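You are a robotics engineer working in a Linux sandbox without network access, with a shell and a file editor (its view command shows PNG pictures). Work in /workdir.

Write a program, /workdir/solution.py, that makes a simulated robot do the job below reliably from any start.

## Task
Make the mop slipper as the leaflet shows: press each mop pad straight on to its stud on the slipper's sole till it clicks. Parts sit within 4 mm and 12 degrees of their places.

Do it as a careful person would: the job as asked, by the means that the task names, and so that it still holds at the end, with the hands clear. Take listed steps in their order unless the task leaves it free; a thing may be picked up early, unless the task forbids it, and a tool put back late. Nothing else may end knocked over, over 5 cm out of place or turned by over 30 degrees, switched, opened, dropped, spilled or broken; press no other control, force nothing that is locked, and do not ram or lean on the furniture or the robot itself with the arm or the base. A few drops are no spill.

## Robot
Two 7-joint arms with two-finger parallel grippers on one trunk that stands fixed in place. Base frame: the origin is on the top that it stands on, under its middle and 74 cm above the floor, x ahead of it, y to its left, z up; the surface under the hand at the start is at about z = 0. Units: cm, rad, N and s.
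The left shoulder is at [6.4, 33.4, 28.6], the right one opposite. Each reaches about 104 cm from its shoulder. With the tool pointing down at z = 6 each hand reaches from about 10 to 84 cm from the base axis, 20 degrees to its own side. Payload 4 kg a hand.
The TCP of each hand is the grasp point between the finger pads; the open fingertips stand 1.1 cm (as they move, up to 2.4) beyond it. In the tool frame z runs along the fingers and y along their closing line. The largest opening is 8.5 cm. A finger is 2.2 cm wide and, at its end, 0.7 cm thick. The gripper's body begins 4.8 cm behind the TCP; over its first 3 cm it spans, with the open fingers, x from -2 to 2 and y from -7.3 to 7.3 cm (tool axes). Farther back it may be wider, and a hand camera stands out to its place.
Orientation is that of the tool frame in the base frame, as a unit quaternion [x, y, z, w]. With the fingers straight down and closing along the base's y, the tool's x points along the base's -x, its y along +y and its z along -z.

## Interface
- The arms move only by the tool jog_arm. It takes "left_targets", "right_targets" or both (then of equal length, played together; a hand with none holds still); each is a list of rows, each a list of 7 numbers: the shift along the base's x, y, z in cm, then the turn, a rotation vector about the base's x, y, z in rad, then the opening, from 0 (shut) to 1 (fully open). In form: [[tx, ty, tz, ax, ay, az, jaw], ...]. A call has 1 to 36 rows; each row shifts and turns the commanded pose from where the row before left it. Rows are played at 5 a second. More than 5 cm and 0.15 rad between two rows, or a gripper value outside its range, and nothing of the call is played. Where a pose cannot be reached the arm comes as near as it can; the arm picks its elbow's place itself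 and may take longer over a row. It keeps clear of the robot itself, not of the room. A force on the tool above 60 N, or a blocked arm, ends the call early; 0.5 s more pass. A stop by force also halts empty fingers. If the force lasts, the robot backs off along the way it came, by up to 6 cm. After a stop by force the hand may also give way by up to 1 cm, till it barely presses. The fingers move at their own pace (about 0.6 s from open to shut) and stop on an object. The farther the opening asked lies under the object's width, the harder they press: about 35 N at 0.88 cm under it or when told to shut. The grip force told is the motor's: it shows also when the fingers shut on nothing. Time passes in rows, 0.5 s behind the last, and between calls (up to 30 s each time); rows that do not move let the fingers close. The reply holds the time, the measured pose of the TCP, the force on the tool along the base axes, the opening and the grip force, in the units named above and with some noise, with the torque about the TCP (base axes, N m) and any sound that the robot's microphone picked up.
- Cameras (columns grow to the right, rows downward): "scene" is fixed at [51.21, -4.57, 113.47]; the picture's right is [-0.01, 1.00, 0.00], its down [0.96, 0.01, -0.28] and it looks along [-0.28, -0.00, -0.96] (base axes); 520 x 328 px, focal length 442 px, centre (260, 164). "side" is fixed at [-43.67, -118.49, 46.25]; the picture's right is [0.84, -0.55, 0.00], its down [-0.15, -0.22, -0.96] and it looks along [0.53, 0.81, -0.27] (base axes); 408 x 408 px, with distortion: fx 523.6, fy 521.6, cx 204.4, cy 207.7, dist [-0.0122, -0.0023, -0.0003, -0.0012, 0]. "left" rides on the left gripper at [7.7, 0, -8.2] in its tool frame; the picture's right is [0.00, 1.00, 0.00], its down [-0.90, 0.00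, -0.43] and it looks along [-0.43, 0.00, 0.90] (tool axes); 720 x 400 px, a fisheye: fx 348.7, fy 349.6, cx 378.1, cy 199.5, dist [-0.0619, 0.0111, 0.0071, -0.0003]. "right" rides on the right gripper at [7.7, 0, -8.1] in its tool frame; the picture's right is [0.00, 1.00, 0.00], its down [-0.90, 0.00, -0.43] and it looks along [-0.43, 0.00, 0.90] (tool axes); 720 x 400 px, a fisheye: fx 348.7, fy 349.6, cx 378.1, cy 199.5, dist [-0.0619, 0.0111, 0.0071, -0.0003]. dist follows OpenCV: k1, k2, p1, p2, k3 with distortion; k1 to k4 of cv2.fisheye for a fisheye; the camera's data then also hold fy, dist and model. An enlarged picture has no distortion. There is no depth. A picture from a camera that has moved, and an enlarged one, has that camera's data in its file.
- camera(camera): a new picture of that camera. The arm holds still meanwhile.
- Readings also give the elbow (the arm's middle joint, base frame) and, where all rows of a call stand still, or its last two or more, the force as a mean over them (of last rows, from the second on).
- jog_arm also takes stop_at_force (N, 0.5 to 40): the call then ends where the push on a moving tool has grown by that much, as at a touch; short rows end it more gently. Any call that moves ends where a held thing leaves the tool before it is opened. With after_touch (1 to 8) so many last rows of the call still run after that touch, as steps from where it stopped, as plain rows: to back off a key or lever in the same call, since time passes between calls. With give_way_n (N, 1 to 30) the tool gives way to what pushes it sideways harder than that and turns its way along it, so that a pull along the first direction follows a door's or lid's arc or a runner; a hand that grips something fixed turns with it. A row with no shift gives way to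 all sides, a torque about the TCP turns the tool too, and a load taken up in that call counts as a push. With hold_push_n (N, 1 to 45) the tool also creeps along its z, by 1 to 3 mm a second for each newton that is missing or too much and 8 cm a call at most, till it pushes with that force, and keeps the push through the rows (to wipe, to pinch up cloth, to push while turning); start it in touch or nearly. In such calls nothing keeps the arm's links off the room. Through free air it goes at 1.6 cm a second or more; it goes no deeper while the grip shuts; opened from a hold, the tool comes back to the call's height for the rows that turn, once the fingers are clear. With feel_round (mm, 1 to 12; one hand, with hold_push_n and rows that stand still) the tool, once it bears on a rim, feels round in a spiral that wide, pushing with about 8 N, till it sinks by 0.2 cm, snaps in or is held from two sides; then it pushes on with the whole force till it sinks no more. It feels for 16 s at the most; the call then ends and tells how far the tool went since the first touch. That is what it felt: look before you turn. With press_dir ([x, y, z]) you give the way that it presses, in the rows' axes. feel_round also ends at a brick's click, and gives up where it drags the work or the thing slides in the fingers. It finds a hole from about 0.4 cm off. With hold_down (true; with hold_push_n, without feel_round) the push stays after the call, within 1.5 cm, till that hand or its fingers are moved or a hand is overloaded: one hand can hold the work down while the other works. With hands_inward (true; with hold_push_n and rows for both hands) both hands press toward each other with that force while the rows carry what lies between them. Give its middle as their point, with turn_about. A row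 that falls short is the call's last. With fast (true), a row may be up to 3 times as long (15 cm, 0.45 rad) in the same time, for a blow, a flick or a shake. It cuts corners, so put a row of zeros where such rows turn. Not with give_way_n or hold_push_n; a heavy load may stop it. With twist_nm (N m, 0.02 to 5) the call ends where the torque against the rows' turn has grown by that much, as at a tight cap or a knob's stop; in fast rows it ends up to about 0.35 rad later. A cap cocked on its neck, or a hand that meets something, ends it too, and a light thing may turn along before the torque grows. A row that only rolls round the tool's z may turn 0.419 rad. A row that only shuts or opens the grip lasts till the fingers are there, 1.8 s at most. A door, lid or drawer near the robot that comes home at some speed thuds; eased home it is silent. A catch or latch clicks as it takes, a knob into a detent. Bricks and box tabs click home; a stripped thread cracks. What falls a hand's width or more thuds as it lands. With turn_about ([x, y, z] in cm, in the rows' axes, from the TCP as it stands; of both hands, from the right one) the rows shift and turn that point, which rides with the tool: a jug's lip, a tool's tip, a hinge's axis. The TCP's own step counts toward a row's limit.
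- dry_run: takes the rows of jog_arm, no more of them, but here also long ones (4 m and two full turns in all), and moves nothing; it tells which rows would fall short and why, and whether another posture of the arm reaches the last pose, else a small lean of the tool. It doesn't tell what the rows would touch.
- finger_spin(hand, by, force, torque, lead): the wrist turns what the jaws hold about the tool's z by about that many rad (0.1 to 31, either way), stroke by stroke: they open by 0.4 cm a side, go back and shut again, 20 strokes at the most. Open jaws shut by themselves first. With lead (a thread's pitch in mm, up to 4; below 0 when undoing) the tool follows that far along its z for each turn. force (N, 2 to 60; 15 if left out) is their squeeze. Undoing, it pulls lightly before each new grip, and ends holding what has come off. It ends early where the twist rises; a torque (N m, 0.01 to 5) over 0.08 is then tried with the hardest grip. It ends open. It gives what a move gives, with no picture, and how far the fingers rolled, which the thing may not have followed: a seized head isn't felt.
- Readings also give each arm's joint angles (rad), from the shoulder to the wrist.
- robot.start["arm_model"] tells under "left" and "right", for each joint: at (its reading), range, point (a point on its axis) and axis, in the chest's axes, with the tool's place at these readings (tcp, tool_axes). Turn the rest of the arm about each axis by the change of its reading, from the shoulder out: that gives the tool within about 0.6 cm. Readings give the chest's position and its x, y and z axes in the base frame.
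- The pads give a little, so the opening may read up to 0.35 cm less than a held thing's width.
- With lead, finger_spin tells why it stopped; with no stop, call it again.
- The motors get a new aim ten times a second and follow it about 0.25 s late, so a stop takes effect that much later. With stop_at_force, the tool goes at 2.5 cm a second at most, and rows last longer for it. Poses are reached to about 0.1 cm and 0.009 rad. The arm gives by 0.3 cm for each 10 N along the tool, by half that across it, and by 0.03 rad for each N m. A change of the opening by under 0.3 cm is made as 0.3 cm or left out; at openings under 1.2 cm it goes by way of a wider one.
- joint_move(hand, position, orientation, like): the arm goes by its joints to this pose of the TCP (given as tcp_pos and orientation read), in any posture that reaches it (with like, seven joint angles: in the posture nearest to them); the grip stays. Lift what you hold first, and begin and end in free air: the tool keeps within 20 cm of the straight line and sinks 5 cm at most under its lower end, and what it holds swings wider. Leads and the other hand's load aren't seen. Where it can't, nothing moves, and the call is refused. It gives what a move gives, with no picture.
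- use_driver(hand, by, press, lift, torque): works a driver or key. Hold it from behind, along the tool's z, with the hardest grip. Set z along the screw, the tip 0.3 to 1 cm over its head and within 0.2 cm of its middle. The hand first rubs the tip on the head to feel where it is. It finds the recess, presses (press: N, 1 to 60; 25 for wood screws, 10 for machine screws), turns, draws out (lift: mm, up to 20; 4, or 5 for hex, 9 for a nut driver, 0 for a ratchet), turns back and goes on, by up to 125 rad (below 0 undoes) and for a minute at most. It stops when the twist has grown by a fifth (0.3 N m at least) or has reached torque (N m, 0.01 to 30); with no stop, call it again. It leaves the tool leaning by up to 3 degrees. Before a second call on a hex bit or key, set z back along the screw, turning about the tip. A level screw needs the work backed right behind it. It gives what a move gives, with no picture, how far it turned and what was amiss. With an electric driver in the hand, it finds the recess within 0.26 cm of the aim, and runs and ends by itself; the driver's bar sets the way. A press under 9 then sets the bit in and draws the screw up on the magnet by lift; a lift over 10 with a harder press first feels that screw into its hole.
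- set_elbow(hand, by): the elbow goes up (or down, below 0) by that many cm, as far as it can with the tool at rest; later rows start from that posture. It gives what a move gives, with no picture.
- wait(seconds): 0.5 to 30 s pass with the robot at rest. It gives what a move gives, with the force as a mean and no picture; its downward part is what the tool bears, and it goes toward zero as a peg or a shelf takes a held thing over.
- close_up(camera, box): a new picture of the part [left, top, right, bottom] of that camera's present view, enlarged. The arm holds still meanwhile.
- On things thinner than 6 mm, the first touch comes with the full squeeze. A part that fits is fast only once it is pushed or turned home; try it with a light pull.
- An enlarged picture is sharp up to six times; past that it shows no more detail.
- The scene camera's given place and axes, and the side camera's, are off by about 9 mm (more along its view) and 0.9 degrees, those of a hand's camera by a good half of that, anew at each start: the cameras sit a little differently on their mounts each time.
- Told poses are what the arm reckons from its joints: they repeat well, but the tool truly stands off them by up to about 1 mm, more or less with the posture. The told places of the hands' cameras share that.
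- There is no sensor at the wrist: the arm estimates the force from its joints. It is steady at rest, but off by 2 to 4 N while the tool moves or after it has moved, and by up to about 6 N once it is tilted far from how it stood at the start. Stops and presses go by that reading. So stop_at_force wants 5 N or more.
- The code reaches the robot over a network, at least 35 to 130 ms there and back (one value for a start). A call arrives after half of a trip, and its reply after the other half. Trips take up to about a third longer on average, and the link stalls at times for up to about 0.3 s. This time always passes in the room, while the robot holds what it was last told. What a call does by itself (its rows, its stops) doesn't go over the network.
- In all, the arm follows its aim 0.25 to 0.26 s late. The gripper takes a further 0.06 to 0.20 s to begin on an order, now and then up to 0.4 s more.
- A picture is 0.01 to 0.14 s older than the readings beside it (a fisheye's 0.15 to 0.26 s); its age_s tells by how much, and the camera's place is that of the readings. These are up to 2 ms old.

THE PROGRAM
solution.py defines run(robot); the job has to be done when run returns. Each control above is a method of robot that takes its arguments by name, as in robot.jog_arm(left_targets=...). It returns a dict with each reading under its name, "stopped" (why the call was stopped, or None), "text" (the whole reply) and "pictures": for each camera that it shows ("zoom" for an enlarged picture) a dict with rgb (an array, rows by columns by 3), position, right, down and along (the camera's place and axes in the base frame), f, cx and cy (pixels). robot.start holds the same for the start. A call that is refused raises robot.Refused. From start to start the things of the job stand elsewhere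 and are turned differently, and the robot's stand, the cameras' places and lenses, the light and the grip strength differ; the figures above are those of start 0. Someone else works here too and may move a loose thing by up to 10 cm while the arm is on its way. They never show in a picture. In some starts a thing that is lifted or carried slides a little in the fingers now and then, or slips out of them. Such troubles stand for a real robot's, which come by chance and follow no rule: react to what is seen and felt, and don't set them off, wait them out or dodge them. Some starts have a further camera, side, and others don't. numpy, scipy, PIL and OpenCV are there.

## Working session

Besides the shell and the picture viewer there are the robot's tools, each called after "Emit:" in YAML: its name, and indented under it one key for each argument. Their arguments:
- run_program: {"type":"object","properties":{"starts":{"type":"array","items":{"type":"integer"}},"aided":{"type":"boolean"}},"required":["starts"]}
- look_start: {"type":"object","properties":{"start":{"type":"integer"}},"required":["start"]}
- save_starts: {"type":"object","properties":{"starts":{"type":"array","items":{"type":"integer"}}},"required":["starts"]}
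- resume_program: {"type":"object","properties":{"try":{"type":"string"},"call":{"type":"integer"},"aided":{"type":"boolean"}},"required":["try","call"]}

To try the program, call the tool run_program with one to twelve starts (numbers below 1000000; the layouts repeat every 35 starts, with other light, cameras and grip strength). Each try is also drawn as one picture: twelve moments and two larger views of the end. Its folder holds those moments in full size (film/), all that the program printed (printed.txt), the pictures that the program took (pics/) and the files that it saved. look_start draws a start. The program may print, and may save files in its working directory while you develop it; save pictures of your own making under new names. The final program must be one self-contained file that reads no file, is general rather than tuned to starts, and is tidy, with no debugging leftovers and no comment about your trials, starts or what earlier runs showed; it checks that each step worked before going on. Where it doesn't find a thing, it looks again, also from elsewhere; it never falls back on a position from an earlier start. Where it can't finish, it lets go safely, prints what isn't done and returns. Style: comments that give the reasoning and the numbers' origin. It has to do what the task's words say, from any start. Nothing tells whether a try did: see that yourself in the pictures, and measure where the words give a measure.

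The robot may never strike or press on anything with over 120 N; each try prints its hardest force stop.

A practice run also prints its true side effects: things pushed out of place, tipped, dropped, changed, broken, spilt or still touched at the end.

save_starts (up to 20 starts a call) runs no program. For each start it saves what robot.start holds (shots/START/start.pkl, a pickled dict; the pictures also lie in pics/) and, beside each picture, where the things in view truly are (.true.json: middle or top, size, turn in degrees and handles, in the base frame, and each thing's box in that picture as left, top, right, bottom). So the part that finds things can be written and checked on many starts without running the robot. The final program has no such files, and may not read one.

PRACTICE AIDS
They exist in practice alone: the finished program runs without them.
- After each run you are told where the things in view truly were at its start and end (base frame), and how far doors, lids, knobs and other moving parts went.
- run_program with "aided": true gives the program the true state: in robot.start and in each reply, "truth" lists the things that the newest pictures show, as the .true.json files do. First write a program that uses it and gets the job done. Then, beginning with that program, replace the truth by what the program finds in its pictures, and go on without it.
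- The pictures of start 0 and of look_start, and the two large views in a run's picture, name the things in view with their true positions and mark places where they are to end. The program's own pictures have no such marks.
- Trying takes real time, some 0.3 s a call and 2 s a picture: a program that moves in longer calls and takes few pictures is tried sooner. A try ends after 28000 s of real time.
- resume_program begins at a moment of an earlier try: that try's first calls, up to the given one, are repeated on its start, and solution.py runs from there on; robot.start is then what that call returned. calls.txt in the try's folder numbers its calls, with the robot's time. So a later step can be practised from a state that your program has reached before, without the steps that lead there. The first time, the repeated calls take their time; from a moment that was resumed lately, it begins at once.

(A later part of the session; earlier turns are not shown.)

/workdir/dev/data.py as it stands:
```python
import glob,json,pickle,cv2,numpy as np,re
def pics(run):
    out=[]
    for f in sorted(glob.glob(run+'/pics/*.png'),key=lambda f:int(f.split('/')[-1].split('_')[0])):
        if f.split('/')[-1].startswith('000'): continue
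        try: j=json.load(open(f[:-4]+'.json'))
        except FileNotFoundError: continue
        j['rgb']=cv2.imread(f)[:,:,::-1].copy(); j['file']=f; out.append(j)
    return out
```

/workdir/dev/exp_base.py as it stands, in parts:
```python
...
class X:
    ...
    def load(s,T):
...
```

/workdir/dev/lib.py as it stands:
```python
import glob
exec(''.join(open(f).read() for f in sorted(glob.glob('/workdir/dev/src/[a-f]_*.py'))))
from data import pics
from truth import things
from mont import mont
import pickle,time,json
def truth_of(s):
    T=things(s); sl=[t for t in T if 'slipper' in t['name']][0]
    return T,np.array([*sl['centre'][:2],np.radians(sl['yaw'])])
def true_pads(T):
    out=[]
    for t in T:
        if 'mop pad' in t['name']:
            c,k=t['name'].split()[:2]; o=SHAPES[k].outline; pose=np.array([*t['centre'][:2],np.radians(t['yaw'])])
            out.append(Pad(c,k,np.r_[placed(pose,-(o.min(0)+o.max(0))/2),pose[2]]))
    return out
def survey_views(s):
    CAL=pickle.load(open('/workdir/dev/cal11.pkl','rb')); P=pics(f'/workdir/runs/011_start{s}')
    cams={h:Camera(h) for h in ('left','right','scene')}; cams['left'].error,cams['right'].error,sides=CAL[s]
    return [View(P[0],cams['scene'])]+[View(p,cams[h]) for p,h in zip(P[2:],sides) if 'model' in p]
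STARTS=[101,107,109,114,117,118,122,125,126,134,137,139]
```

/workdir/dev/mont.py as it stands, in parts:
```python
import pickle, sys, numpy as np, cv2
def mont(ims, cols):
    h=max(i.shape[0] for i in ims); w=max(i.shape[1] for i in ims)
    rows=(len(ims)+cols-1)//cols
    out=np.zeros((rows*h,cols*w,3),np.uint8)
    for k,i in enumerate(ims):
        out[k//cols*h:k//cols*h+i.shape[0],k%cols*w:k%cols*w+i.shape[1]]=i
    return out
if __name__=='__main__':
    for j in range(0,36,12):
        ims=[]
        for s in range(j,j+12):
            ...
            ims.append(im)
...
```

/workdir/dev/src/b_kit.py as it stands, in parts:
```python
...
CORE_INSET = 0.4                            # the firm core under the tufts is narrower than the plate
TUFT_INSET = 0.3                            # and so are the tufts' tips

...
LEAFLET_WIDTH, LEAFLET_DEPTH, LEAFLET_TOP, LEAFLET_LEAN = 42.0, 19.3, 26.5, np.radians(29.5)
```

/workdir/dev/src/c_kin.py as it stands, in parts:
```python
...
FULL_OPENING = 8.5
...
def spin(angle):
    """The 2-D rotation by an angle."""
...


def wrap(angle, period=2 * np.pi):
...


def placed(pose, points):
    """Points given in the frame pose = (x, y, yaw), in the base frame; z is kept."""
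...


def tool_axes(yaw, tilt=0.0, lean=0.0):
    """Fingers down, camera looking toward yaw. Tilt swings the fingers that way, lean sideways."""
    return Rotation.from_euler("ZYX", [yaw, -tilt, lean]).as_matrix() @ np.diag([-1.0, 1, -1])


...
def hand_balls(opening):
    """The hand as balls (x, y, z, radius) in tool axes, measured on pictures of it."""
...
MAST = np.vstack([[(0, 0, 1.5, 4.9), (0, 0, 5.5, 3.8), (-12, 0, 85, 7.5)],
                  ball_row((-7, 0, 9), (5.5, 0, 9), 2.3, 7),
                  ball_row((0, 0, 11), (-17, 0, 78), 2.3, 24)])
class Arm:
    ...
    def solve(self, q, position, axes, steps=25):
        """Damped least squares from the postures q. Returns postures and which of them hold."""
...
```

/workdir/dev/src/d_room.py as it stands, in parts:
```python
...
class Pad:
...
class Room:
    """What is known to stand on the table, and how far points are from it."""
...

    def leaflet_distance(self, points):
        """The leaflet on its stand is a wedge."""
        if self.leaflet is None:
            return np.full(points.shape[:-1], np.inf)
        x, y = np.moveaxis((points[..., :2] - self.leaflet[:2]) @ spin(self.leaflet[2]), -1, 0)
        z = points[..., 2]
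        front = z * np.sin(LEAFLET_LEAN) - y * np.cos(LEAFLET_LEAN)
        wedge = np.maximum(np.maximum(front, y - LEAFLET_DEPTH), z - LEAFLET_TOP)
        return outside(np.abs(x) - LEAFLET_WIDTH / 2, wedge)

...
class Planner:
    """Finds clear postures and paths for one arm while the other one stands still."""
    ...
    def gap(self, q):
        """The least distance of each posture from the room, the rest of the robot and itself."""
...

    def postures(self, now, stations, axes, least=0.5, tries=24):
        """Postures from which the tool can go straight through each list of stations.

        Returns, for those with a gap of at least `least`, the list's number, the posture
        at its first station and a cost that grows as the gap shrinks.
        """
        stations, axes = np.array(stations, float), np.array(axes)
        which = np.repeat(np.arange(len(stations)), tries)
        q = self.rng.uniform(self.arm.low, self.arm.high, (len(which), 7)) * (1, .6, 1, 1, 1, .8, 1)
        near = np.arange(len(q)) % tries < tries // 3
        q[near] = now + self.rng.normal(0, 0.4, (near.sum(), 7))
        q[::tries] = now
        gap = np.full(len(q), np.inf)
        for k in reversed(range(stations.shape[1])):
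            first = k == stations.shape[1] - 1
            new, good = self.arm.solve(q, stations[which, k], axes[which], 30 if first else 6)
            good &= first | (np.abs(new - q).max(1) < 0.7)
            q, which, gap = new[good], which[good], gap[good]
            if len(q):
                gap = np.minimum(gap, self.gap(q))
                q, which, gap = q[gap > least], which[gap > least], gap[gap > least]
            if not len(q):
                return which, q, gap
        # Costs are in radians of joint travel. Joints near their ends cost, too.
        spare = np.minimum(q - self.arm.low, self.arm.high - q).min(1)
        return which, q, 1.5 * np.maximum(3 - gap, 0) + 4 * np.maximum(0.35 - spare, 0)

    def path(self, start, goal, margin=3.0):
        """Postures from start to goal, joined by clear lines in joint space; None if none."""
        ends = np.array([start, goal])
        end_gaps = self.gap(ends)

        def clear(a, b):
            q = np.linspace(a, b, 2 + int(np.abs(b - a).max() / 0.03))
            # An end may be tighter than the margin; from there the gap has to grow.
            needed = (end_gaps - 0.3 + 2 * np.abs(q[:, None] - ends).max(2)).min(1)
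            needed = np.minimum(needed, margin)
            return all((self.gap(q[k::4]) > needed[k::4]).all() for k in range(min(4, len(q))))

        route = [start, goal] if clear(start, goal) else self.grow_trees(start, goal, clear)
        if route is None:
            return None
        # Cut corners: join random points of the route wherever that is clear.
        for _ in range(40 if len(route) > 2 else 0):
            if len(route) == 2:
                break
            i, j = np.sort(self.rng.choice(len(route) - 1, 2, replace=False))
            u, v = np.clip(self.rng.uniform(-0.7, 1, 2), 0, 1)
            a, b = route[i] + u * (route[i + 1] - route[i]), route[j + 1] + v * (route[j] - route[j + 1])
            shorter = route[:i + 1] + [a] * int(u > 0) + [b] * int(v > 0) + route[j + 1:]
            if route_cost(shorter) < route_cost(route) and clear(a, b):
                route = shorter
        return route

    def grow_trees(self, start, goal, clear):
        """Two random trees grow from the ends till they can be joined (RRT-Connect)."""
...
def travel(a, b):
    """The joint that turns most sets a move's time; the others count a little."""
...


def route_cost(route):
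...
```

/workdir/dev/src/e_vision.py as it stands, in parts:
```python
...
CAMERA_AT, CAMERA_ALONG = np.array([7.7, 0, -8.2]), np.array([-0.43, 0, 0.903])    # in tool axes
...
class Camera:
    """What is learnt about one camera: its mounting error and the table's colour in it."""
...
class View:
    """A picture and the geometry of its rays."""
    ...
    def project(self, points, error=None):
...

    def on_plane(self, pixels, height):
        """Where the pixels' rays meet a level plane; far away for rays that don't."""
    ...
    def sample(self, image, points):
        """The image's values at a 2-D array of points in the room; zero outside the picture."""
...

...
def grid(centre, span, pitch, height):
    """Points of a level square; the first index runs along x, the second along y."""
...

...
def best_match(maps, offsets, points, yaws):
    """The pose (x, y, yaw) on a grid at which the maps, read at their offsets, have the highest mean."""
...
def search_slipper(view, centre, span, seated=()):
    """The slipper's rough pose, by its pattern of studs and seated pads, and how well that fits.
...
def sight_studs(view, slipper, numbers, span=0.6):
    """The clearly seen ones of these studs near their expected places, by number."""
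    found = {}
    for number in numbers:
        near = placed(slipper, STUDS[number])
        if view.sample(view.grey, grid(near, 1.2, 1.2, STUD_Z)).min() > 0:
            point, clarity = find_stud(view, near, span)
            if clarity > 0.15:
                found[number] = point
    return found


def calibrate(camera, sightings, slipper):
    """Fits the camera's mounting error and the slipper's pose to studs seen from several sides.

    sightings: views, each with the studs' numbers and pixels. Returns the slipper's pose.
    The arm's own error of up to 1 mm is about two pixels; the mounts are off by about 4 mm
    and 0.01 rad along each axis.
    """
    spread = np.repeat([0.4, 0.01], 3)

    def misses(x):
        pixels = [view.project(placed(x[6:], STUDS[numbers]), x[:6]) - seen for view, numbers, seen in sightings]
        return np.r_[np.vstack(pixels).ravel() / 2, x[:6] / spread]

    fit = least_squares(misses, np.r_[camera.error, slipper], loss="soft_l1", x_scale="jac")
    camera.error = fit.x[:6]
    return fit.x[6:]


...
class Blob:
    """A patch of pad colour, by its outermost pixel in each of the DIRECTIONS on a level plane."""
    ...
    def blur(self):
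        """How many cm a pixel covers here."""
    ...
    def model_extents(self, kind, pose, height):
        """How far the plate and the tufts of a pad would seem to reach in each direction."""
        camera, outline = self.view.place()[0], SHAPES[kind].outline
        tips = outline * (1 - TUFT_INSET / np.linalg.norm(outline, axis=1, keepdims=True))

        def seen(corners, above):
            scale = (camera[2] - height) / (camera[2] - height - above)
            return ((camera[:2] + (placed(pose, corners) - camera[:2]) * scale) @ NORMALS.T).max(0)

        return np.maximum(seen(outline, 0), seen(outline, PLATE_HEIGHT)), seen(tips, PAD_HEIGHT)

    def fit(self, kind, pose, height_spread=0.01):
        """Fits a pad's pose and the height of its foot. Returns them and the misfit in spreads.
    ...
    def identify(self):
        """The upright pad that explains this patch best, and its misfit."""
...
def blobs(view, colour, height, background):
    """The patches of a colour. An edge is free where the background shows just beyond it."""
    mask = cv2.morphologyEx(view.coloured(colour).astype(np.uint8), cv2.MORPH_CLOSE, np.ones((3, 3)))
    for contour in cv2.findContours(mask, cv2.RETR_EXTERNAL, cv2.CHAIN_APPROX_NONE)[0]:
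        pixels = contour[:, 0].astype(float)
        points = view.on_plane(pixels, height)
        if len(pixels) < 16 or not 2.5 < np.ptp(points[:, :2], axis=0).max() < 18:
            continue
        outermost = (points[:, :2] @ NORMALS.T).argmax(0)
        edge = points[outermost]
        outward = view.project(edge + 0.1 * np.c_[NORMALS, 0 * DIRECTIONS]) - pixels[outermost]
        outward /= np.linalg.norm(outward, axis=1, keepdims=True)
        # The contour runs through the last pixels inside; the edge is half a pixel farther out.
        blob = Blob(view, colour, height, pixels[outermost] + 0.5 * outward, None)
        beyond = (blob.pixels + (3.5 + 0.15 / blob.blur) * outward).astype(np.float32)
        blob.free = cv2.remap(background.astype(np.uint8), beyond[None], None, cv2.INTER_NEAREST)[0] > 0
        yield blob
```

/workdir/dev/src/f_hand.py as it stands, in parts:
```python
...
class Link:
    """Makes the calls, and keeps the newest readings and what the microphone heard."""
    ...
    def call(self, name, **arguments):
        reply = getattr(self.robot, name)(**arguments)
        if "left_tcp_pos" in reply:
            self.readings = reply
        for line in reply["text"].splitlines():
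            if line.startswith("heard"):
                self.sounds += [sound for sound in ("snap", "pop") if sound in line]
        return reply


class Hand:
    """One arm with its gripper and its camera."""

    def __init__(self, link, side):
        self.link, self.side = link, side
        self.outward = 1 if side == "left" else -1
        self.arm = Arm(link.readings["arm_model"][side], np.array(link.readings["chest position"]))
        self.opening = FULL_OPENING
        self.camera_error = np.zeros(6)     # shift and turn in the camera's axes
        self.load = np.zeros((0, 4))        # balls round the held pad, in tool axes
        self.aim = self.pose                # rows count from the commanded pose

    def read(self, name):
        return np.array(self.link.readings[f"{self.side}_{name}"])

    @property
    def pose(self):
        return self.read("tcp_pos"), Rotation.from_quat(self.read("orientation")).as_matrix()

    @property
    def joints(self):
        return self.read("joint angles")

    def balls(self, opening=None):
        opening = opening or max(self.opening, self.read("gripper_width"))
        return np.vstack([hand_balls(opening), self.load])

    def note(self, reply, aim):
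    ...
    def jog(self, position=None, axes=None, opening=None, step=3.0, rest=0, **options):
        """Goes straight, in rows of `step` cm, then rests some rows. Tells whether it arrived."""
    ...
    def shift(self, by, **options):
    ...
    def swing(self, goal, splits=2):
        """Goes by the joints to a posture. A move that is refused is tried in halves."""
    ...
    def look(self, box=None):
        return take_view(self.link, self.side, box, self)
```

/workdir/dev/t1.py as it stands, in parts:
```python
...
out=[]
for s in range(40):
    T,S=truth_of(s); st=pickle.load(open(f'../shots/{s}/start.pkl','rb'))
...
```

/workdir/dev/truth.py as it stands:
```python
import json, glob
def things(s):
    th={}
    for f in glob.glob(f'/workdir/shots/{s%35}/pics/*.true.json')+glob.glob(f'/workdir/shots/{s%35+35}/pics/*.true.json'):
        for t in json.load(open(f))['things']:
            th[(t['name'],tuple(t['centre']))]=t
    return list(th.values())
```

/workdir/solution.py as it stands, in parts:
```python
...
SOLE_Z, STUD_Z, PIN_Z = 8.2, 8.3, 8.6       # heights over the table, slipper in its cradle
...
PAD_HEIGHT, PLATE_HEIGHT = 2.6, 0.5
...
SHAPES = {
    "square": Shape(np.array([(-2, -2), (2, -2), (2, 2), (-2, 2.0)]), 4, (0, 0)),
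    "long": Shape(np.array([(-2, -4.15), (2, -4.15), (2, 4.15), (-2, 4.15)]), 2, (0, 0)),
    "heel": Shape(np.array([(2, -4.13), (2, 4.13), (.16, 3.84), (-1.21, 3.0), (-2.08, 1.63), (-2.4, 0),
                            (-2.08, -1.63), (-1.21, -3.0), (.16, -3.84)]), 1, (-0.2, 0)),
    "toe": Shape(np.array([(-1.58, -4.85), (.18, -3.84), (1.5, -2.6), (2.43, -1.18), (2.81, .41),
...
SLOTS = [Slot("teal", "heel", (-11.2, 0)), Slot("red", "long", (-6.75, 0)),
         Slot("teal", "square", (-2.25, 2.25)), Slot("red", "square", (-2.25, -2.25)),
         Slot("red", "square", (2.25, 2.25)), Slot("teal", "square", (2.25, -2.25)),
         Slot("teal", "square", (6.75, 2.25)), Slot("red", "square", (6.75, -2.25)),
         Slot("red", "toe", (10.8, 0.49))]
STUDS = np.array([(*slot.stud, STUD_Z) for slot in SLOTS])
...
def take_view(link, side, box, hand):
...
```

```bash
cd /workdir/dev; cat >> src/e_vision.py <<'E'


def find_leaflet(bare, points):
    """The leaflet's pose from a map of the bare table: it covers a strip with two square corners."""
    half = LEAFLET_WIDTH / 2
    along, back = np.linspace(1.5 - half, half - 1.5, 12), (1.5, 2.5, 3.5, 4.5)
    covered = [(x, 1) for x in along] + [(side * (half - 1), y) for side in (-1, 1) for y in back]
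    clear = [(x, -1) for x in along] + [(side * (half + 1 + y / 4), y) for side in (-1, 1) for y in back]
    bare = cv2.blur(bare.astype(np.float32), (3, 3))
    maps = [1 - bare] * len(covered) + [bare] * len(clear)
    return best_match(maps, np.array(covered + clear), points, np.radians(np.arange(0, 360, 2)))
E
sed -i 's/pixels\[outermost\] + 0.5 \* outward/pixels[outermost] + outward/; s/# The contour runs through the last pixels inside; the edge is half a pixel farther out./# The contour runs through the last pixels inside, and blur rounds the corners off./; s/(3.5 + 0.15/(3 + 0.15/' src/e_vision.py; sed -i 's/TUFT_INSET = 0.3 /TUFT_INSET = 0.35/' src/b_kit.py
cat > t5.py <<'E'
from lib import *
ims=[]
for s in STARTS:
    T,S=truth_of(s); V=survey_views(s)[1:]; L=[t for t in T if t['name']=='leaflet']; L=min(L,key=lambda t:np.linalg.norm(t['centre'][:2]-S[:2]))
    L=np.array([*L['centre'][:2],np.radians(L['yaw'])]); L[:2]=placed(L,[0,-9.65]); out=[]
    for W in (V[:3],V[3:],V):
        pts=grid(S,55,0.5,0); bare=np.any([v.sample(v.bare(S),pts)>0.5 for v in W],0); t0=time.time()
        pose,sc=find_leaflet(bare,pts); out.append('%.2f [%.1f %.1f %.0f]'%(sc,*((pose[:2]-L[:2])@spin(L[2])),np.degrees(wrap(pose[2]-L[2]))))
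        if len(out)==1: ims.append(np.dstack([bare*255]*3).astype(np.uint8)[::-1,::-1])
    print(s,out,round(time.time()-t0,1))
cv2.imwrite('v.png',mont(ims,6))
E
python3 t5.py
```

```text
101 ['0.98 [-0.7 0.4 0]', '0.98 [-0.7 -0.1 0]', '0.98 [-0.7 0.4 0]'] 0.3
107 ['0.99 [-0.9 0.1 0]', '0.94 [-0.9 0.1 0]', '0.99 [-0.9 0.1 0]'] 0.2
109 ['0.90 [0.5 -0.2 1]', '1.00 [0.5 0.3 -1]', '1.00 [0.5 0.3 -1]'] 0.2
114 ['1.00 [-0.5 0.2 1]', '0.99 [-0.5 0.2 1]', '1.00 [-0.5 0.2 1]'] 0.2
117 ['0.92 [-1.1 -0.2 1]', '0.95 [-0.1 -0.2 1]', '0.99 [-0.6 0.3 1]'] 0.2
118 ['0.95 [1.2 0.1 0]', '1.00 [0.2 0.2 0]', '1.00 [0.2 0.2 0]'] 0.2
122 ['0.95 [0.1 -0.0 -1]', '0.96 [-0.9 0.2 1]', '1.00 [-0.4 0.1 -1]'] 0.2
125 ['0.98 [0.2 0.4 1]', '0.92 [-0.9 0.1 1]', '0.98 [-0.3 0.5 1]'] 0.3
126 ['0.98 [0.5 -0.3 0]', '0.92 [0.5 0.2 -2]', '0.99 [0.5 0.2 0]'] 0.2
134 ['0.91 [0.4 -0.3 2]', '1.00 [0.4 0.2 0]', '1.00 [0.4 0.2 0]'] 0.2
137 ['0.99 [-0.2 -0.1 1]', '0.99 [-0.2 0.4 1]', '0.99 [-0.7 0.4 -1]'] 0.2
139 ['0.99 [0.1 0.0 0]', '0.95 [-0.6 0.0 2]', '0.99 [0.1 0.0 0]'] 0.2
```

View /workdir/dev/v.png

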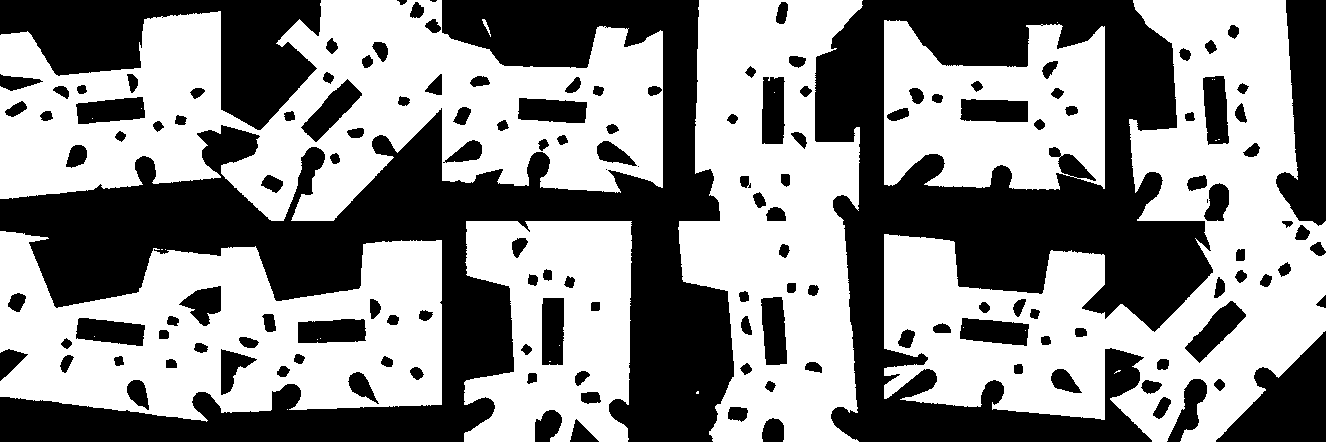

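```bash
cd /workdir/dev; python3 - <<'E'
s=open('src/d_room.py').read()
old=s[s.index("        # Costs are in radians of joint travel."):s.index("        # Cut corners")]
new='''        # Costs are in radians of joint travel. Joints near their ends cost, too, and so does an
        # upper arm that leans back or is rolled over: the way there leads over the mast.
        spare = np.minimum(q - self.arm.low, self.arm.high - q).min(1)
        awkward = 4 * np.maximum(-0.2 - q[:, 1], 0) + 1.5 * np.maximum(np.abs(q[:, 2]) - 0.9, 0)
        return which, q, np.maximum(3 - gap, 0) + 4 * np.maximum(0.3 - spare, 0) + awkward

    def line_test(self, start, goal, margin=3.0):
        """A test whether a line in joint space is clear, on the way from start to goal."""
        ends = np.array([start, goal])
        end_gaps = self.gap(ends)

        def clear(a, b):
            q = np.linspace(a, b, 2 + int(np.abs(b - a).max() / 0.03))
            # An end may be tighter than the margin; from there the gap has to grow.
            needed = (end_gaps - 0.3 + 2 * np.abs(q[:, None] - ends).max(2)).min(1)
            needed = np.minimum(needed, margin)
            return all((self.gap(q[k::4]) > needed[k::4]).all() for k in range(min(4, len(q))))

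        return clear

    def best_route(self, start, goals, costs):
        """The number of the goal that is cheapest with its way, and the postures of that way."""
        order = np.argsort(costs + travel(start, goals))
        least = costs[order[0]] + travel(start, goals[order[0]])
        for k in order[:12]:
            if costs[k] + travel(start, goals[k]) < least + 1.2 and self.line_test(start, goals[k])(start, goals[k]):
                return k, [start, goals[k]]
        routes = [(k, self.detour(start, goals[k])) for k in order[:6:2]]
        return min(((k, route) for k, route in routes if route), default=(None, None),
                   key=lambda found: costs[found[0]] + route_cost(found[1]))

    def detour(self, start, goal):
        """Postures from start to goal, joined by clear lines in joint space; None if none."""
        clear = self.line_test(start, goal)
        route = self.grow_trees(start, goal, clear)
        if route is None:
            return None
'''
s=s.replace(old,new).replace("range(40 if len(route) > 2 else 0)","range(40)")
s=s.replace("if route_cost(shorter) < route_cost(route) and clear(a, b):","if route_cost(shorter) < route_cost(route) and clear(a, b):")
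s=s.replace("least=0.5, tries=24","least=0.3, tries=24")
open('src/d_room.py','w').write(s)

s=open('src/f_hand.py').read()
s=s.replace('''        return reply


class Hand''','''        return reply

    def look(self, camera, box=None):
        if box is None:
            return View(self.call("camera", camera=camera.name)["pictures"][camera.name], camera)
        return View(self.call("close_up", camera=camera.name, box=box)["pictures"]["zoom"], camera)


@dataclass
class Hold:
    """A pad in the fingers."""
    pad: Pad
    tilt: float             # of the tool when the pad is level
    turn: float             # the tool's yaw less the pad's
    socket: np.ndarray      # in tool axes
    view: View              # how the pad looked when it was taken

    def tool_pose(self, pose, height):
        """Where the tool has to be to put the pad's foot at this pose and height."""
        axes = tool_axes(pose[2] + self.turn, self.tilt)
        return np.r_[pose[:2], height] - axes @ self.socket, axes

    def balls(self):
        """Balls inside the pad's corners, in tool axes."""
        outline = SHAPES[self.pad.kind].outline
        corners = np.c_[inset(outline, 1.4), np.full(len(outline), PAD_HEIGHT / 2)]
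        return np.c_[corners @ tool_axes(self.turn, self.tilt) + self.socket, np.full(len(outline), 1.6)]


class Hand''')
s=s.replace('''        self.camera_error = np.zeros(6)     # shift and turn in the camera's axes
        self.load = np.zeros((0, 4))        # balls round the held pad, in tool axes
''','''        self.camera = Camera(side)
        self.hold = None
        self.rest = self.joints             # where it waits while the other one works
        self.resting = True
''')
s=s.replace('''        opening = opening or max(self.opening, self.read("gripper_width"))
        return np.vstack([hand_balls(opening), self.load])
''','''        """The hand as it is, with what it holds; or empty, at a given opening."""
        balls = hand_balls(opening or max(self.opening, self.read("gripper_width")))
        return np.vstack([balls, self.hold.balls()]) if self.hold and not opening else balls

    def still_holds(self):
        """Told to shut, the fingers close fully once the pad is gone."""
        if self.hold and self.read("gripper_width") < 2:
            self.hold = None
        return self.hold is not None
''')
s=s.replace("return take_view(self.link, self.side, box, self)",'''"""A picture, after a rest: pictures are a quarter second old, and the arm settles slowly."""
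        self.jog(rest=1)
        return self.link.look(self.camera, box)''')
open('src/f_hand.py','w').write(s)

s=open('src/e_vision.py').read()
s=s.replace("        tips = outline * (1 - TUFT_INSET / np.linalg.norm(outline, axis=1, keepdims=True))\n","")
s=s.replace("seen(tips, PAD_HEIGHT)","seen(inset(outline, TUFT_INSET), PAD_HEIGHT)")
s=s.replace("clarity > 0.15","clarity > 0.12")
s=s.replace('''    sightings: views, each with the studs' numbers and pixels. Returns the slipper's pose.''','''    sightings: views, each with the studs' numbers and pixels. Returns the pose and the misfit.''')
s=s.replace("    return fit.x[6:]\n","    return fit.x[6:], np.sqrt(np.mean(fit.fun ** 2))\n")
s+='''

def slide_between(before, after, hold_points):
    """By how many cm the held pad has moved in the picture, found by matching patches of its tufts."""
    detail = [view.grey - cv2.GaussianBlur(view.grey, (0, 0), 8) for view in (before, after)]
    half, reach, moved = 28, 45, 0.0
    for column, row in before.project(hold_points).astype(int):
        patch = detail[0][row - half:row + half, column - half:column + half]
        window = cv2.getRectSubPix(detail[1], (2 * (half + reach),) * 2, (column - 0.5, row - 0.5))
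        _, match, _, corner = cv2.minMaxLoc(cv2.matchTemplate(window, patch, cv2.TM_CCOEFF_NORMED))
        moved = max(moved, np.hypot(*np.subtract(corner, reach)) if match > 0.4 else reach)
    return moved * np.linalg.norm(hold_points[0] - before.place()[0]) / before.focal[0]
'''
open('src/e_vision.py','w').write(s)
s=open('src/c_kin.py').read()
s=s.replace('''def tool_axes(yaw''','''def inset(outline, by):
    """Corners drawn in toward the socket."""
    return outline * (1 - by / np.linalg.norm(outline, axis=1, keepdims=True))


def tool_axes(yaw''').replace('''def tool_axes(yaw, tilt=0.0, lean=0.0):
    """Fingers down, camera looking toward yaw. Tilt swings the fingers that way, lean sideways."""
    return Rotation.from_euler("ZYX", [yaw, -tilt, lean]).as_matrix() @ np.diag([-1.0, 1, -1])''','''def tool_axes(yaw, tilt=0.0):
    """Fingers down, camera looking toward yaw. A tilt swings the fingers that way."""
    return Rotation.from_euler("ZY", [yaw, -tilt]).as_matrix() @ np.diag([-1.0, 1, -1])''')
open('src/c_kin.py','w').write(s)
E
cat > src/g_job.py <<'E'


# -------------------------------------------------------------------- the job
UP = np.array([0, 0, 1.0])
WIDE_BOX, SLIPPER_BOX = [178, 0, 578, 400], [213, 35, 543, 365]     # squares of a hand's picture
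HIGH, LOW = 46, 24          # cm from camera to slipper; from HIGH the fingers clear the leaflet
HOVER = 9.0                 # cm before a grasp at which the pad is measured
PINCH = 1.5                 # cm beyond the TCP: 0.7 cm up the fingers from their tips
# Between seated pads' cores there is 1.3 cm, and only the last 0.7 cm of a finger is thinner
# than that. So a pad is taken by its very top for mounting, and lower down just to be moved.
MOUNT_PINCH_Z, FETCH_PINCH_Z = 2.55, 2.0
FETCH_TILTS = (0, 0.3, -0.3, 0.55, -0.55, 0.8, -0.8, -1.0, -1.15)
LOOK_BACK, LOOK_UP = 6.5, 5.0   # from here the camera sees the stud past the held pad
MOST_PUSH = 48.0            # N: push fits take up to 45, and the robot stops at 60
# The socket finds the pin from 0.2 cm off. After a miss the aim goes round in such steps.
AIM_OFFSETS = [(0, 0), (0, 0), (0.22, 0), (-0.22, 0), (0, 0.22), (0, -0.22)]


class Unfinished(Exception):
    """A step of the job can't be done."""


@dataclass
class Grasp:
    hand: Hand
    pad: Pad
    turn: float             # the tool's yaw less the pad's
    tilt: float = 0.0
    for_mounting: bool = True
    postures: np.ndarray = None
    costs: np.ndarray = None

    @property
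    def width(self):
        return SHAPES[self.pad.kind].width(self.turn + np.pi / 2)

    @property
    def opening(self):
        return min(self.width + 1.8, FULL_OPENING)

    def pose(self, foot=0.0):
        axes = tool_axes(self.pad.pose[2] + self.turn, self.tilt)
        height = foot + (MOUNT_PINCH_Z if self.for_mounting else FETCH_PINCH_Z)
        return placed(self.pad.pose, (*SHAPES[self.pad.kind].grip, height)) - PINCH * axes[:, 2], axes


def approach(position, axes):
    """Stations along the fingers' line, down to a pose."""
    return [position - back * axes[:, 2] for back in (HOVER, HOVER / 2, 0)]


def mounting(position, axes):
    """Stations from the look at a stud to the seat on it."""
    return [position + LOOK_UP * UP - LOOK_BACK * axes[:, 0], position + LOOK_UP * UP, position]


def square_turns(kind):
    """Turns of the tool at which the fingers close across a pad's width, on parallel faces."""
    return np.pi / 2 * np.array([1, 3, 0, 2] if kind == "square" else [1, 3])


class Job:
    def __init__(self, robot):
        self.link = Link(robot)
        self.hands = [Hand(self.link, side) for side in ("left", "right")]
        self.scene = Camera("scene")
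        self.room = Room([hand.arm.foot for hand in self.hands])
        self.rng = np.random.default_rng(0)
        self.table = grid((40, 0), 100, 0.5, 0)
        self.bare = np.zeros(self.table.shape[:2], bool)    # where the table was seen bare
        self.last_place = None                              # of the pad that is being handled

    # ------------------------------------------------------------ getting about
    def other(self, hand):
        return self.hands[hand is self.hands[0]]

    def planner(self, hand, opening=None, without=()):
        other = self.other(hand)
        centres, radii = other.arm.balls(other.rest, hand_balls(FULL_OPENING))
        robot_balls = np.vstack([MAST, np.c_[centres[0], radii]])
        return Planner(hand.arm, self.room, robot_balls, hand.balls(opening), self.rng, without)

    def move(self, hand, postures, costs):
        """Takes the hand to the best of the postures. Returns its number, or None if it didn't get there."""
        if not len(postures) or not self.send_to_rest(self.other(hand)):
            return None
        planner = self.planner(hand)
        number, route = planner.best_route(hand.joints, postures, costs)
        if route is None:
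            return None
        hand.resting = False
        legs = [leg for a, b in zip(route, route[1:]) for leg in planner.legs(a, b)]
        return number if all(hand.swing(leg) for leg in legs) else None

    def send_to_rest(self, hand):
        for _ in range(3):
            if not hand.resting:
                hand.resting = self.move(hand, hand.rest[None], np.zeros(1)) is not None
        return hand.resting

    def spread_arms(self):
        """Both hands go up and out to the sides, clear of the cameras and of each other."""
        for hand in self.hands:
            hand.jog(np.maximum(hand.aim[0], (-np.inf, -np.inf, 42)))
            hand.rest = hand.joints
        for hand in self.hands + self.hands[:1]:
            axes = [tool_axes(hand.outward * yaw) for yaw in (0.4, 1.4, 2.4)]
            _, postures, costs = self.planner(hand).postures(hand.joints, [[(12, hand.outward * 68, 46)]] * 3, axes)
            if abs(hand.aim[0][1]) < 67:
                self.move(hand, postures, costs)
            hand.rest, hand.resting = hand.joints, True

    def aim_camera(self, hand, target, distance, avoid=()):
        """Points the hand's camera at a target, from a side not to be avoided. Returns that side."""
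        ways = [(yaw, tilt) for yaw in np.arange(12) * np.pi / 6 for tilt in (0, 0.3, -0.3, -0.6)
                if all(abs(wrap(yaw - used)) > 1.5 for used in avoid)]
        axes = [tool_axes(*way) for way in ways]
        stations = [[target - a @ (CAMERA_AT + distance * CAMERA_ALONG)] for a in axes]
        which, postures, costs = self.planner(hand).postures(hand.joints, stations, axes, least=2, tries=9)
        number = self.move(hand, postures, costs + 3 * np.abs(np.array(ways)[which, 1]))
        return None if number is None else ways[which[number]][0]

    def views_of(self, targets):
        """Wide pictures of the targets, each by the nearer hand that can look there."""
        for target in targets:
            for hand in sorted(self.hands, key=lambda hand: np.linalg.norm(hand.arm.foot[:2] - target)):
                if self.aim_camera(hand, np.r_[target, SOLE_Z], HIGH) is not None:
                    yield hand.look()
                    break

    def scene_view(self):
        for hand in self.hands:
            self.send_to_rest(hand)
        return self.link.look(self.scene)

    # ----------------------------------------------------------------- looking
    def find_slipper(self):
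        """Looks with the scene camera, then with the hands from above the table in front."""
        lookouts = [(x, y) for x in (35, 62, 15) for y in (0, 35, -35)]
        for view in itertools.chain([self.scene_view()], self.views_of(lookouts)):
            pose, score = search_slipper(view, view.on_plane(view.centre, STUD_Z), 55, self.room.seated)
            if score > 0.85:        # wrong places reach about 0.7
                self.place_slipper(pose)
                return view
        raise Unfinished("the slipper wasn't found")

    def place_slipper(self, pose):
        self.room.slipper = pose
        self.room.visited += list(placed(pose, STUDS[(0, -1), :2]))
        for number, pad in self.room.seated.items():
            pad.pose = np.r_[placed(pose, SLOTS[number].stud), pose[2]]

    def survey(self, hand):
        """Calibrates the hand's camera on the studs, and maps the table from the same places.

        Three sides tell the camera's shift from the slipper's place; a nearer look, once the
        leaflet is known, tells the camera's turn from its shift.
        """
        sightings, sides, views, misfit = [], [], [], np.inf
        for distance in (HIGH, HIGH, HIGH, LOW):
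            if distance == LOW:
                sides = []
                self.map_table(views)
            side = self.aim_camera(hand, np.r_[self.room.slipper[:2], STUD_Z], distance, sides)
            if side is None:
                continue
            sides.append(side)
            view, pose = hand.look(SLIPPER_BOX if distance == HIGH else WIDE_BOX), self.room.slipper
            if distance == HIGH:
                views.append(self.link.look(hand.camera))
                pose = search_slipper(view, pose, 25)[0]
            studs = sight_studs(view, pose, range(len(SLOTS)))
            if len(studs) >= (len(SLOTS) if distance == HIGH else 5):
                sightings.append((view, list(studs), view.project(np.array(list(studs.values())))))
                pose, misfit = calibrate(hand.camera, sightings, pose)
                self.place_slipper(pose)
        for view in views:
            self.note_pads(view)
        return len(sightings) >= 3 and misfit < 0.7

    def map_table(self, views):
        for view in views:
            self.bare |= view.sample(view.bare(self.room.slipper), self.table) > 0.5
        near = np.ix_(*(np.abs(self.table[:, :, k].mean(1 - k) - self.room.slipper[k]).argsort()[:220].tolist()
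                        for k in range(2)))
        near = tuple(np.sort(index, axis=k) for k, index in enumerate(near))
        pose, score = find_leaflet(self.bare[near], self.table[near])
        if score > 0.87:
            self.room.leaflet = pose

    def note_pads(self, view):
        """Enters the loose pads that a view shows, and strikes out those whose place is bare."""
        bare, fresh = view.bare(self.room.slipper), []
        for blob in (blob for colour in ("red", "teal") for blob in blobs(view, colour, 0, bare)):
            over_sole = view.on_plane(blob.pixels.mean(0), SOLE_Z + PAD_HEIGHT / 2) * (1, 1, 0)
            if blob.free.mean() < 0.5 or self.room.over_sole(over_sole):
                continue
            pad, misfit = blob.identify()
            if misfit > 3:
                continue
            if blob.free.mean() < 0.85 or misfit > 1.5:     # partly hidden: it may be of another kind
                pad.blur += 1
            if view.camera is self.scene:                   # that camera isn't calibrated
                pad.blur += 0.4
            twins = [old for old in self.room.pads if old.colour == pad.colour and old not in fresh
                     and np.linalg.norm(old.pose[:2] - pad.pose[:2]) < 4.5]
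            if all(pad.blur < 1.5 * old.blur + 0.05 for old in twins):
                self.room.pads = [old for old in self.room.pads if old not in twins] + [pad]
                self.room.visited.append(pad.pose[:2])
                twins = [pad]
            fresh += twins
        if view.camera is not self.scene:
            self.room.pads = [pad for pad in self.room.pads if pad in fresh
                              or view.sample(bare, grid(pad.pose, 1, 1, PAD_HEIGHT / 2)).min() < 0.5]

    def pads_for(self, slot):
        return [pad for pad in self.room.pads if (pad.colour, pad.kind) == (slot.colour, slot.kind)]

    def search(self, slot):
        """Looks where the pad last was, at doubtful pads, and then all over the table."""
        likely = [] if self.last_place is None else [self.last_place]
        likely += [pad.pose[:2] for pad in self.room.pads if pad.colour == slot.colour and pad.blur > 0.3]
        everywhere = sorted(itertools.product((-5, 25, 55, 85), (-75, -45, -15, 15, 45, 75)),
                            key=lambda place: np.linalg.norm(place - self.room.slipper[:2]))
        scene = (self.scene_view() for _ in range(1))
        for view in itertools.chain(self.views_of(likely), scene, self.views_of(everywhere)):
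            self.note_pads(view)
            if self.pads_for(slot):
                return
        raise Unfinished(f"{slot} wasn't found")

    # ------------------------------------------------------- choosing a grasp
    def reach_cost(self, hand, postures):
        """A change of hands costs the other one's way to its rest."""
        return travel(hand.joints, postures) + 3 * (not self.other(hand).resting)

    def mounting_grasp(self, pads, number):
        """The best upright grasp from which the same hand can also seat the pad; None if none."""
        slot, found = SLOTS[number], []
        turns, period = square_turns(slot.kind), 2 * np.pi / SHAPES[slot.kind].symmetry
        seated = Pad(slot.colour, slot.kind, np.r_[placed(self.room.slipper, slot.stud), self.room.slipper[2]])
        for hand in self.hands:
            seats = [Grasp(hand, seated, turn).pose(SOLE_Z) for turn in turns]
            planner = self.planner(hand, Grasp(hand, seated, turns[0]).width, list(self.room.seated.values()))
            seat, seat_postures, seat_costs = planner.postures(
                hand.joints, [mounting(*pose) for pose in seats], [pose[1] for pose in seats])
            for pad, turn in itertools.product(pads, turns):
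                grasp, suits = Grasp(hand, pad, turn), np.abs(wrap(turns[seat] - turn, period)) < 0.1
                if not suits.any():
                    continue
                planner = self.planner(hand, grasp.opening, [pad])
                _, grasp.postures, costs = planner.postures(hand.joints, [approach(*grasp.pose())], [grasp.pose()[1]])
                if len(costs):
                    carry = travel(grasp.postures[:, None], seat_postures[suits]) + seat_costs[suits]
                    grasp.costs = costs + carry.min(1) + 2 * pad.blur
                    found.append(grasp)
        return self.cheapest(found)

    def fetching_grasp(self, pads):
        """The best of all grasps, tilted and askew ones too, for a pad that has to be moved first."""
        found = []
        for hand, pad, turn in itertools.product(self.hands, pads, np.arange(16) * np.pi / 8):
            grasps = [Grasp(hand, pad, turn, tilt, False) for tilt in FETCH_TILTS]
            if grasps[0].width > FULL_OPENING - 0.7 or np.linalg.norm(pad.pose[:2] - hand.arm.foot[:2]) > 104:
                continue
            poses = [grasp.pose() for grasp in grasps]
            which, postures, costs = self.planner(hand, grasps[0].opening, [pad]).postures(
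                hand.joints, [approach(*pose) for pose in poses], [pose[1] for pose in poses], tries=9)
            askew = np.abs(wrap(square_turns(pad.kind) - turn)).min()
            for k in np.unique(which):
                grasps[k].postures = postures[which == k]
                grasps[k].costs = costs[which == k] + 3 * abs(grasps[k].tilt) + 6 * askew + 2 * pad.blur
                found.append(grasps[k])
        return self.cheapest(found)

    def cheapest(self, grasps):
        return min(grasps, key=lambda g: (g.costs + self.reach_cost(g.hand, g.postures)).min(), default=None)

    # ----------------------------------------------------------- handling a pad
    def pick(self, grasp):
        """Measures the pad from close by, takes it and lifts it. False if that has to be planned anew."""
        hand, expected = grasp.hand, grasp.pad
        self.last_place = expected.pose[:2]
        hand.jog(opening=grasp.opening, rest=2)
        if self.move(hand, grasp.postures, grasp.costs) is None:
            return False
        self.note_pads(hand.look(WIDE_BOX))
        period = 2 * np.pi / SHAPES[expected.kind].symmetry
        for pad in self.pads_for(expected):
            turned = wrap(pad.pose[2] - expected.pose[2], period)
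            if pad is not expected and np.linalg.norm(pad.pose[:2] - expected.pose[:2]) < 1 and abs(turned) < 0.12:
                pad.pose[2] = expected.pose[2] + turned
                grasp.pad = pad
                break
        else:
            if expected in self.room.pads:
                self.room.pads.remove(expected)
            return False
        position, axes = grasp.pose()
        above = approach(position, axes)[0]
        if hand.jog(above, axes) and hand.jog(position, step=0.5, stop_at_force=9):
            hand.jog(opening=0, rest=3)
            hand.hold = self.measure_hold(grasp)
        if hand.hold:
            self.room.pads.remove(grasp.pad)
        else:
            hand.jog(opening=grasp.opening, rest=3)
        hand.jog(above, axes, step=1.5)
        return hand.still_holds()

    def measure_hold(self, grasp):
        """How the pad sits in the fingers, seen while it still stands on the table; None if badly."""
        hand, pad = grasp.hand, grasp.pad
        width = hand.read("gripper_width")
        if width < 2 or (grasp.for_mounting and abs(width - grasp.width) > 0.4):
            return None
        view, pose, foot = hand.look(WIDE_BOX), pad.pose, 0
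        position, axes = hand.pose
        yaw = np.arctan2(-axes[0, 1], axes[1, 1])
        if grasp.for_mounting:
            middle = view.project(np.r_[pad.pose[:2], PAD_HEIGHT / 2])
            blob = min(blobs(view, pad.colour, 0, view.bare(self.room.slipper)), default=None,
                       key=lambda blob: np.linalg.norm(blob.pixels.mean(0) - middle))
            if blob is None:
                return None
            pose, foot, misfit = blob.fit(pad.kind, pad.pose, 0.15)
            if misfit > 2 or abs(wrap(yaw - pose[2] - grasp.turn)) > 0.1:
                return None
        return Hold(pad, grasp.tilt, wrap(yaw - pose[2]), axes.T @ (np.r_[pose[:2], foot] - position), view)

    def free_places(self, hand):
        """Places on the bare table at a handy distance, the roomiest and nearest first."""
        room_round = cv2.distanceTransform(self.bare.astype(np.uint8), cv2.DIST_L2, 5)[::6, ::6] * 0.5
        places = self.table[::6, ::6][room_round > 4.5]
        clear = np.minimum(self.room.distance(places), room_round[room_round > 4.5] + 1.5)
        reach = np.linalg.norm(places - hand.arm.foot, axis=1)
        way = cdist(places[:, :2], [hand.aim[0][:2], self.room.slipper[:2]]).sum(1)
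        cost = 0.05 * way - np.minimum(clear, 9)
        good = (clear > 5) & (reach > 27) & (reach < 68)
        return places[good][np.argsort(cost[good])]

    def set_down(self, hand, number=None):
        """Stands the held pad on the table, where it can be taken for slot `number` if one is given."""
        hold, tried = hand.hold, []
        for place in self.free_places(hand):
            if len(tried) == 25 or not hand.still_holds():
                break
            if any(np.linalg.norm(place - old) < 5 for old in tried):
                continue
            tried.append(place)
            poses = [hold.tool_pose((*place[:2], yaw), 0) for yaw in np.arange(12) * np.pi / 6]
            which, postures, costs = self.planner(hand, hand.read("gripper_width") + 1.5).postures(
                hand.joints, [approach(*pose) for pose in poses], [pose[1] for pose in poses], least=0.6, tries=9)
            if not len(which):
                continue
            k = which[np.argmin(costs + travel(hand.joints, postures))]
            pad = Pad(hold.pad.colour, hold.pad.kind, np.r_[place[:2], k * np.pi / 6], 0.3)
            if number is not None and self.mounting_grasp([pad], number) is None:
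                continue
            if self.move(hand, postures[which == k], costs[which == k]) is None or not hand.still_holds():
                continue
            position, axes = poses[k]
            self.last_place = place[:2]
            hand.jog(position, axes, step=0.4, stop_at_force=7)
            landed = hand.pose[0][2] < position[2] + 1.5        # if not, something lies in the way
            if landed:
                hand.jog(opening=min(hand.read("gripper_width") + 1.5, FULL_OPENING), rest=3)
                hand.hold = None
                self.room.pads.append(pad)
            hand.jog(approach(position, axes)[0], axes, step=1.5)
        return not hand.still_holds()

    def mount(self, hand, number):
        """Carries the held pad to its stud and presses it on. False if it isn't on."""
        hold, slot = hand.hold, SLOTS[number]
        stud, symmetry = placed(self.room.slipper, slot.stud), SHAPES[slot.kind].symmetry
        turns = np.arange(symmetry) * 2 * np.pi / symmetry
        seats = [hold.tool_pose((*stud, self.room.slipper[2] + turn), SOLE_Z) for turn in turns]
        planner = self.planner(hand, hand.read("gripper_width"), list(self.room.seated.values()))
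        which, postures, costs = planner.postures(hand.joints, [mounting(*s) for s in seats], [s[1] for s in seats],
                                                  tries=48)
        k = self.move(hand, postures, costs)
        if k is None:
            return False
        seat, axes = seats[which[k]]
        for offset in AIM_OFFSETS:
            if not hand.jog(mounting(seat, axes)[0], axes) or not hand.still_holds():
                return False
            view = hand.look(WIDE_BOX)
            if hold.slide(view) > 0.1:
                return False
            stud = self.measure_stud(view, number)
            if stud is None:
                self.slipper_lost = True
                return False
            target = stud[:2] + spin(self.room.slipper[2]) @ offset
            seat, axes = hold.tool_pose((*target, self.room.slipper[2] + turns[which[k]]), SOLE_Z)
            if hand.jog(seat + LOOK_UP * UP, axes) and hand.jog(seat + 1.2 * UP, step=0.5, stop_at_force=9, rest=1):
                # Poses are reached to 0.1 cm but read to 0.01 cm: take the rest out.
                position, measured = hand.pose
                hand.shift(np.r_[target - (position + measured @ hold.socket)[:2], 0], rest=2)
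                if self.press(hand):
                    hand.jog(opening=hand.read("gripper_width") + 0.6, rest=3)
                    hand.hold = None
                    self.room.seated[number] = Pad(slot.colour, slot.kind, np.r_[stud[:2], self.room.slipper[2]])
            hand.jog(seat + (LOOK_UP + 2) * UP, axes, step=1.0)
            if number in self.room.seated:
                return True
        return False

    def measure_stud(self, view, number):
        """Where a stud is now, as the slipper lies loose in its cradle; None if it isn't seen."""
        studs = sight_studs(view, self.room.slipper, [k for k in range(len(SLOTS)) if k not in self.room.seated])
        if number not in studs:
            return None
        seen, before = np.array(list(studs.values()))[:, :2], self.room.slipper

        def misses(pose):       # studs are good to 0.03 cm; with only one, the yaw stays
            return np.r_[(placed(pose, STUDS[list(studs), :2]) - seen).ravel() / 0.03, (pose[2] - before[2]) / 0.02]

        self.place_slipper(least_squares(misses, before, loss="soft_l1").x)
        return studs[number]

    def press(self, hand):
        """Pushes straight down, harder step by step, till it clicks; then takes the push off."""
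        snaps, idle = self.link.sounds.count("snap"), hand.read("contact_force")[2]
        hand.shift(-1.6 * UP, step=0.2, stop_at_force=6)
        for _ in range(12):
            push = hand.read("contact_force")[2] - idle
            if self.link.sounds.count("snap") > snaps or push > MOST_PUSH - 2:
                break
            # The arm gives by 0.3 cm for 10 N.
            if not hand.shift(-0.03 * min(7, MOST_PUSH - push) * UP, rest=1):
                break
        hand.jog(np.r_[hand.aim[0][:2], hand.pose[0][2]])
        return self.link.sounds.count("snap") > snaps

    # -------------------------------------------------------------- the steps
    def fit_pad(self, number):
        slot, self.last_place = SLOTS[number], None
        for _ in range(16):
            if not self.pads_for(slot):
                self.search(slot)
            pads = self.pads_for(slot)
            grasp = self.mounting_grasp(pads, number) or self.fetching_grasp(pads)
            if grasp is None:
                raise Unfinished(f"no hand gets at {slot}")
            if not self.pick(grasp):
                continue
            hand, self.slipper_lost = grasp.hand, False
            if grasp.for_mounting and self.mount(hand, number):
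                return
            if hand.still_holds() and not self.set_down(hand, number) and not self.set_down(hand):
                raise Unfinished(f"there is no room to put {slot} down")
            if self.slipper_lost:
                self.find_slipper()
        raise Unfinished(f"{slot} didn't click on")

    def do(self):
        self.spread_arms()
        first_view = self.find_slipper()
        self.note_pads(first_view)
        for hand in self.hands:
            self.survey(hand) or self.survey(hand)
        for number in range(len(SLOTS)):
            self.fit_pad(number)


def run(robot):
    job = Job(robot)
    try:
        job.do()
    except Unfinished as trouble:
        print("Not done:", trouble)
E
python3 - <<'E'
s=open('src/f_hand.py').read()
s=s.replace('''    view: View              # how the pad looked when it was taken
''','''    view: View              # how the pad looked when it was taken
''').replace('''    def balls(self):
        """Balls inside''','''    def slide(self, view):
        """By how many cm the pad seems to have moved in the fingers since it was taken."""
        ends = np.ptp(SHAPES[self.pad.kind].outline[:, 1]) / 2 - 1.2
        tufts = [np.add(SHAPES[self.pad.kind].grip, spin(self.turn) @ (along, 0)) for along in (-ends, 0, ends)]
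        return slide_between(self.view, view, placed(self.pad.pose, np.c_[tufts, np.full(3, PAD_HEIGHT - 0.5)]))

    def balls(self):
        """Balls inside''')
open('src/f_hand.py','w').write(s)
s=open('src/g_job.py').read()
s=s.replace('''        return Hold(pad, grasp.tilt,''','''        pad.pose = pose
        return Hold(pad, grasp.tilt,''')
s=s.replace('''        near = np.ix_(*(np.abs(self.table[:, :, k].mean(1 - k) - self.room.slipper[k]).argsort()[:220].tolist()
                        for k in range(2)))
        near = tuple(np.sort(index, axis=k) for k, index in enumerate(near))
        pose, score = find_leaflet(self.bare[near], self.table[near])
''','''        pose, score = find_leaflet(self.bare, self.table, self.room.slipper)
''')
open('src/g_job.py','w').write(s)
s=open('src/e_vision.py').read()
s=s.replace("def find_leaflet(bare, points):","def find_leaflet(bare, points, slipper):").replace('''    bare = cv2.blur(bare.astype(np.float32), (3, 3))
    maps = [1 - bare] * len(covered) + [bare] * len(clear)
''','''    bare = cv2.blur(bare.astype(np.float32), (3, 3))
    near = np.linalg.norm(points[..., :2] - slipper[:2], axis=-1) < 55      # a farther one is not in the way
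    maps = [(1 - bare) * near] * len(covered) + [bare] * len(clear)
''')
open('src/e_vision.py','w').write(s)
s=open('src/d_room.py').read()
s=s.replace('''    def leaflet_distance(self''','''    def over_sole(self, point):
        x, y = (point[:2] - self.slipper[:2]) @ spin(self.slipper[2])
        return abs(x) < 13 and abs(y) < 4.5

    def leaflet_distance(self''')
open('src/d_room.py','w').write(s)
s=open('src/g_job.py').read()
s=s.replace("SOLE_Z + PAD_HEIGHT / 2) * (1, 1, 0)","SOLE_Z + PAD_HEIGHT / 2)")
open('src/g_job.py','w').write(s)
E
cat > z_debug.py <<'E'


# ---- development logging (not part of the final program)
import functools, pickle, traceback
_LOG=open('log.txt','w',buffering=1); _DEPTH=[0]
def _short(x):
    if isinstance(x,Pad): return '%s %s (%.2f %.2f %.1f) b%.2f'%(x.colour,x.kind,x.pose[0],x.pose[1],np.degrees(wrap(x.pose[2])),x.blur)
    if isinstance(x,Grasp): return 'G[%s %s turn %.0f tilt %.2f %s c%.1f]'%(x.hand.side,_short(x.pad),np.degrees(x.turn),x.tilt,'mount' if x.for_mounting else 'FETCH',x.costs.min() if x.costs is not None else -1)
    if isinstance(x,Hold): return 'H[turn %.1f socket %s]'%(np.degrees(x.turn),x.socket.round(2))
    if isinstance(x,Hand): return x.side
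    if isinstance(x,np.ndarray): return str(x.round(2).tolist()) if x.size<8 else 'arr%s'%(x.shape,)
    if isinstance(x,(float,np.floating)): return '%.2f'%x
    if isinstance(x,(list,tuple)): return '('+', '.join(_short(y) for y in x[:4])+')'
    if isinstance(x,dict): return 'keys%s'%list(x)
    if isinstance(x,(bool,np.bool_,int,np.integer,str,type(None),Slot)): return str(x)
    return ''
def log(*a): print('  '*_DEPTH[0]+' '.join(str(x) for x in a),file=_LOG)
def _trace(f,name,enter=False,after=None):
    @functools.wraps(f)
    def g(*a,**k):
        if enter: log('>',name,*[_short(x) for x in a]); _DEPTH[0]+=1
        try: r=f(*a,**k)
        finally: _DEPTH[0]-=enter
        log('<',name,_short(r),after(*a) if after else ''); return r
    return g
for _n in ('survey','search','pick','set_down','mount','press','fit_pad','find_slipper','press_again','check','rescue','turn_over'):
    if hasattr(Job,_n): setattr(Job,_n,_trace(getattr(Job,_n),_n,True))
for _n in ('mounting_grasp','fetching_grasp','measure_hold'): setattr(Job,_n,_trace(getattr(Job,_n),_n))
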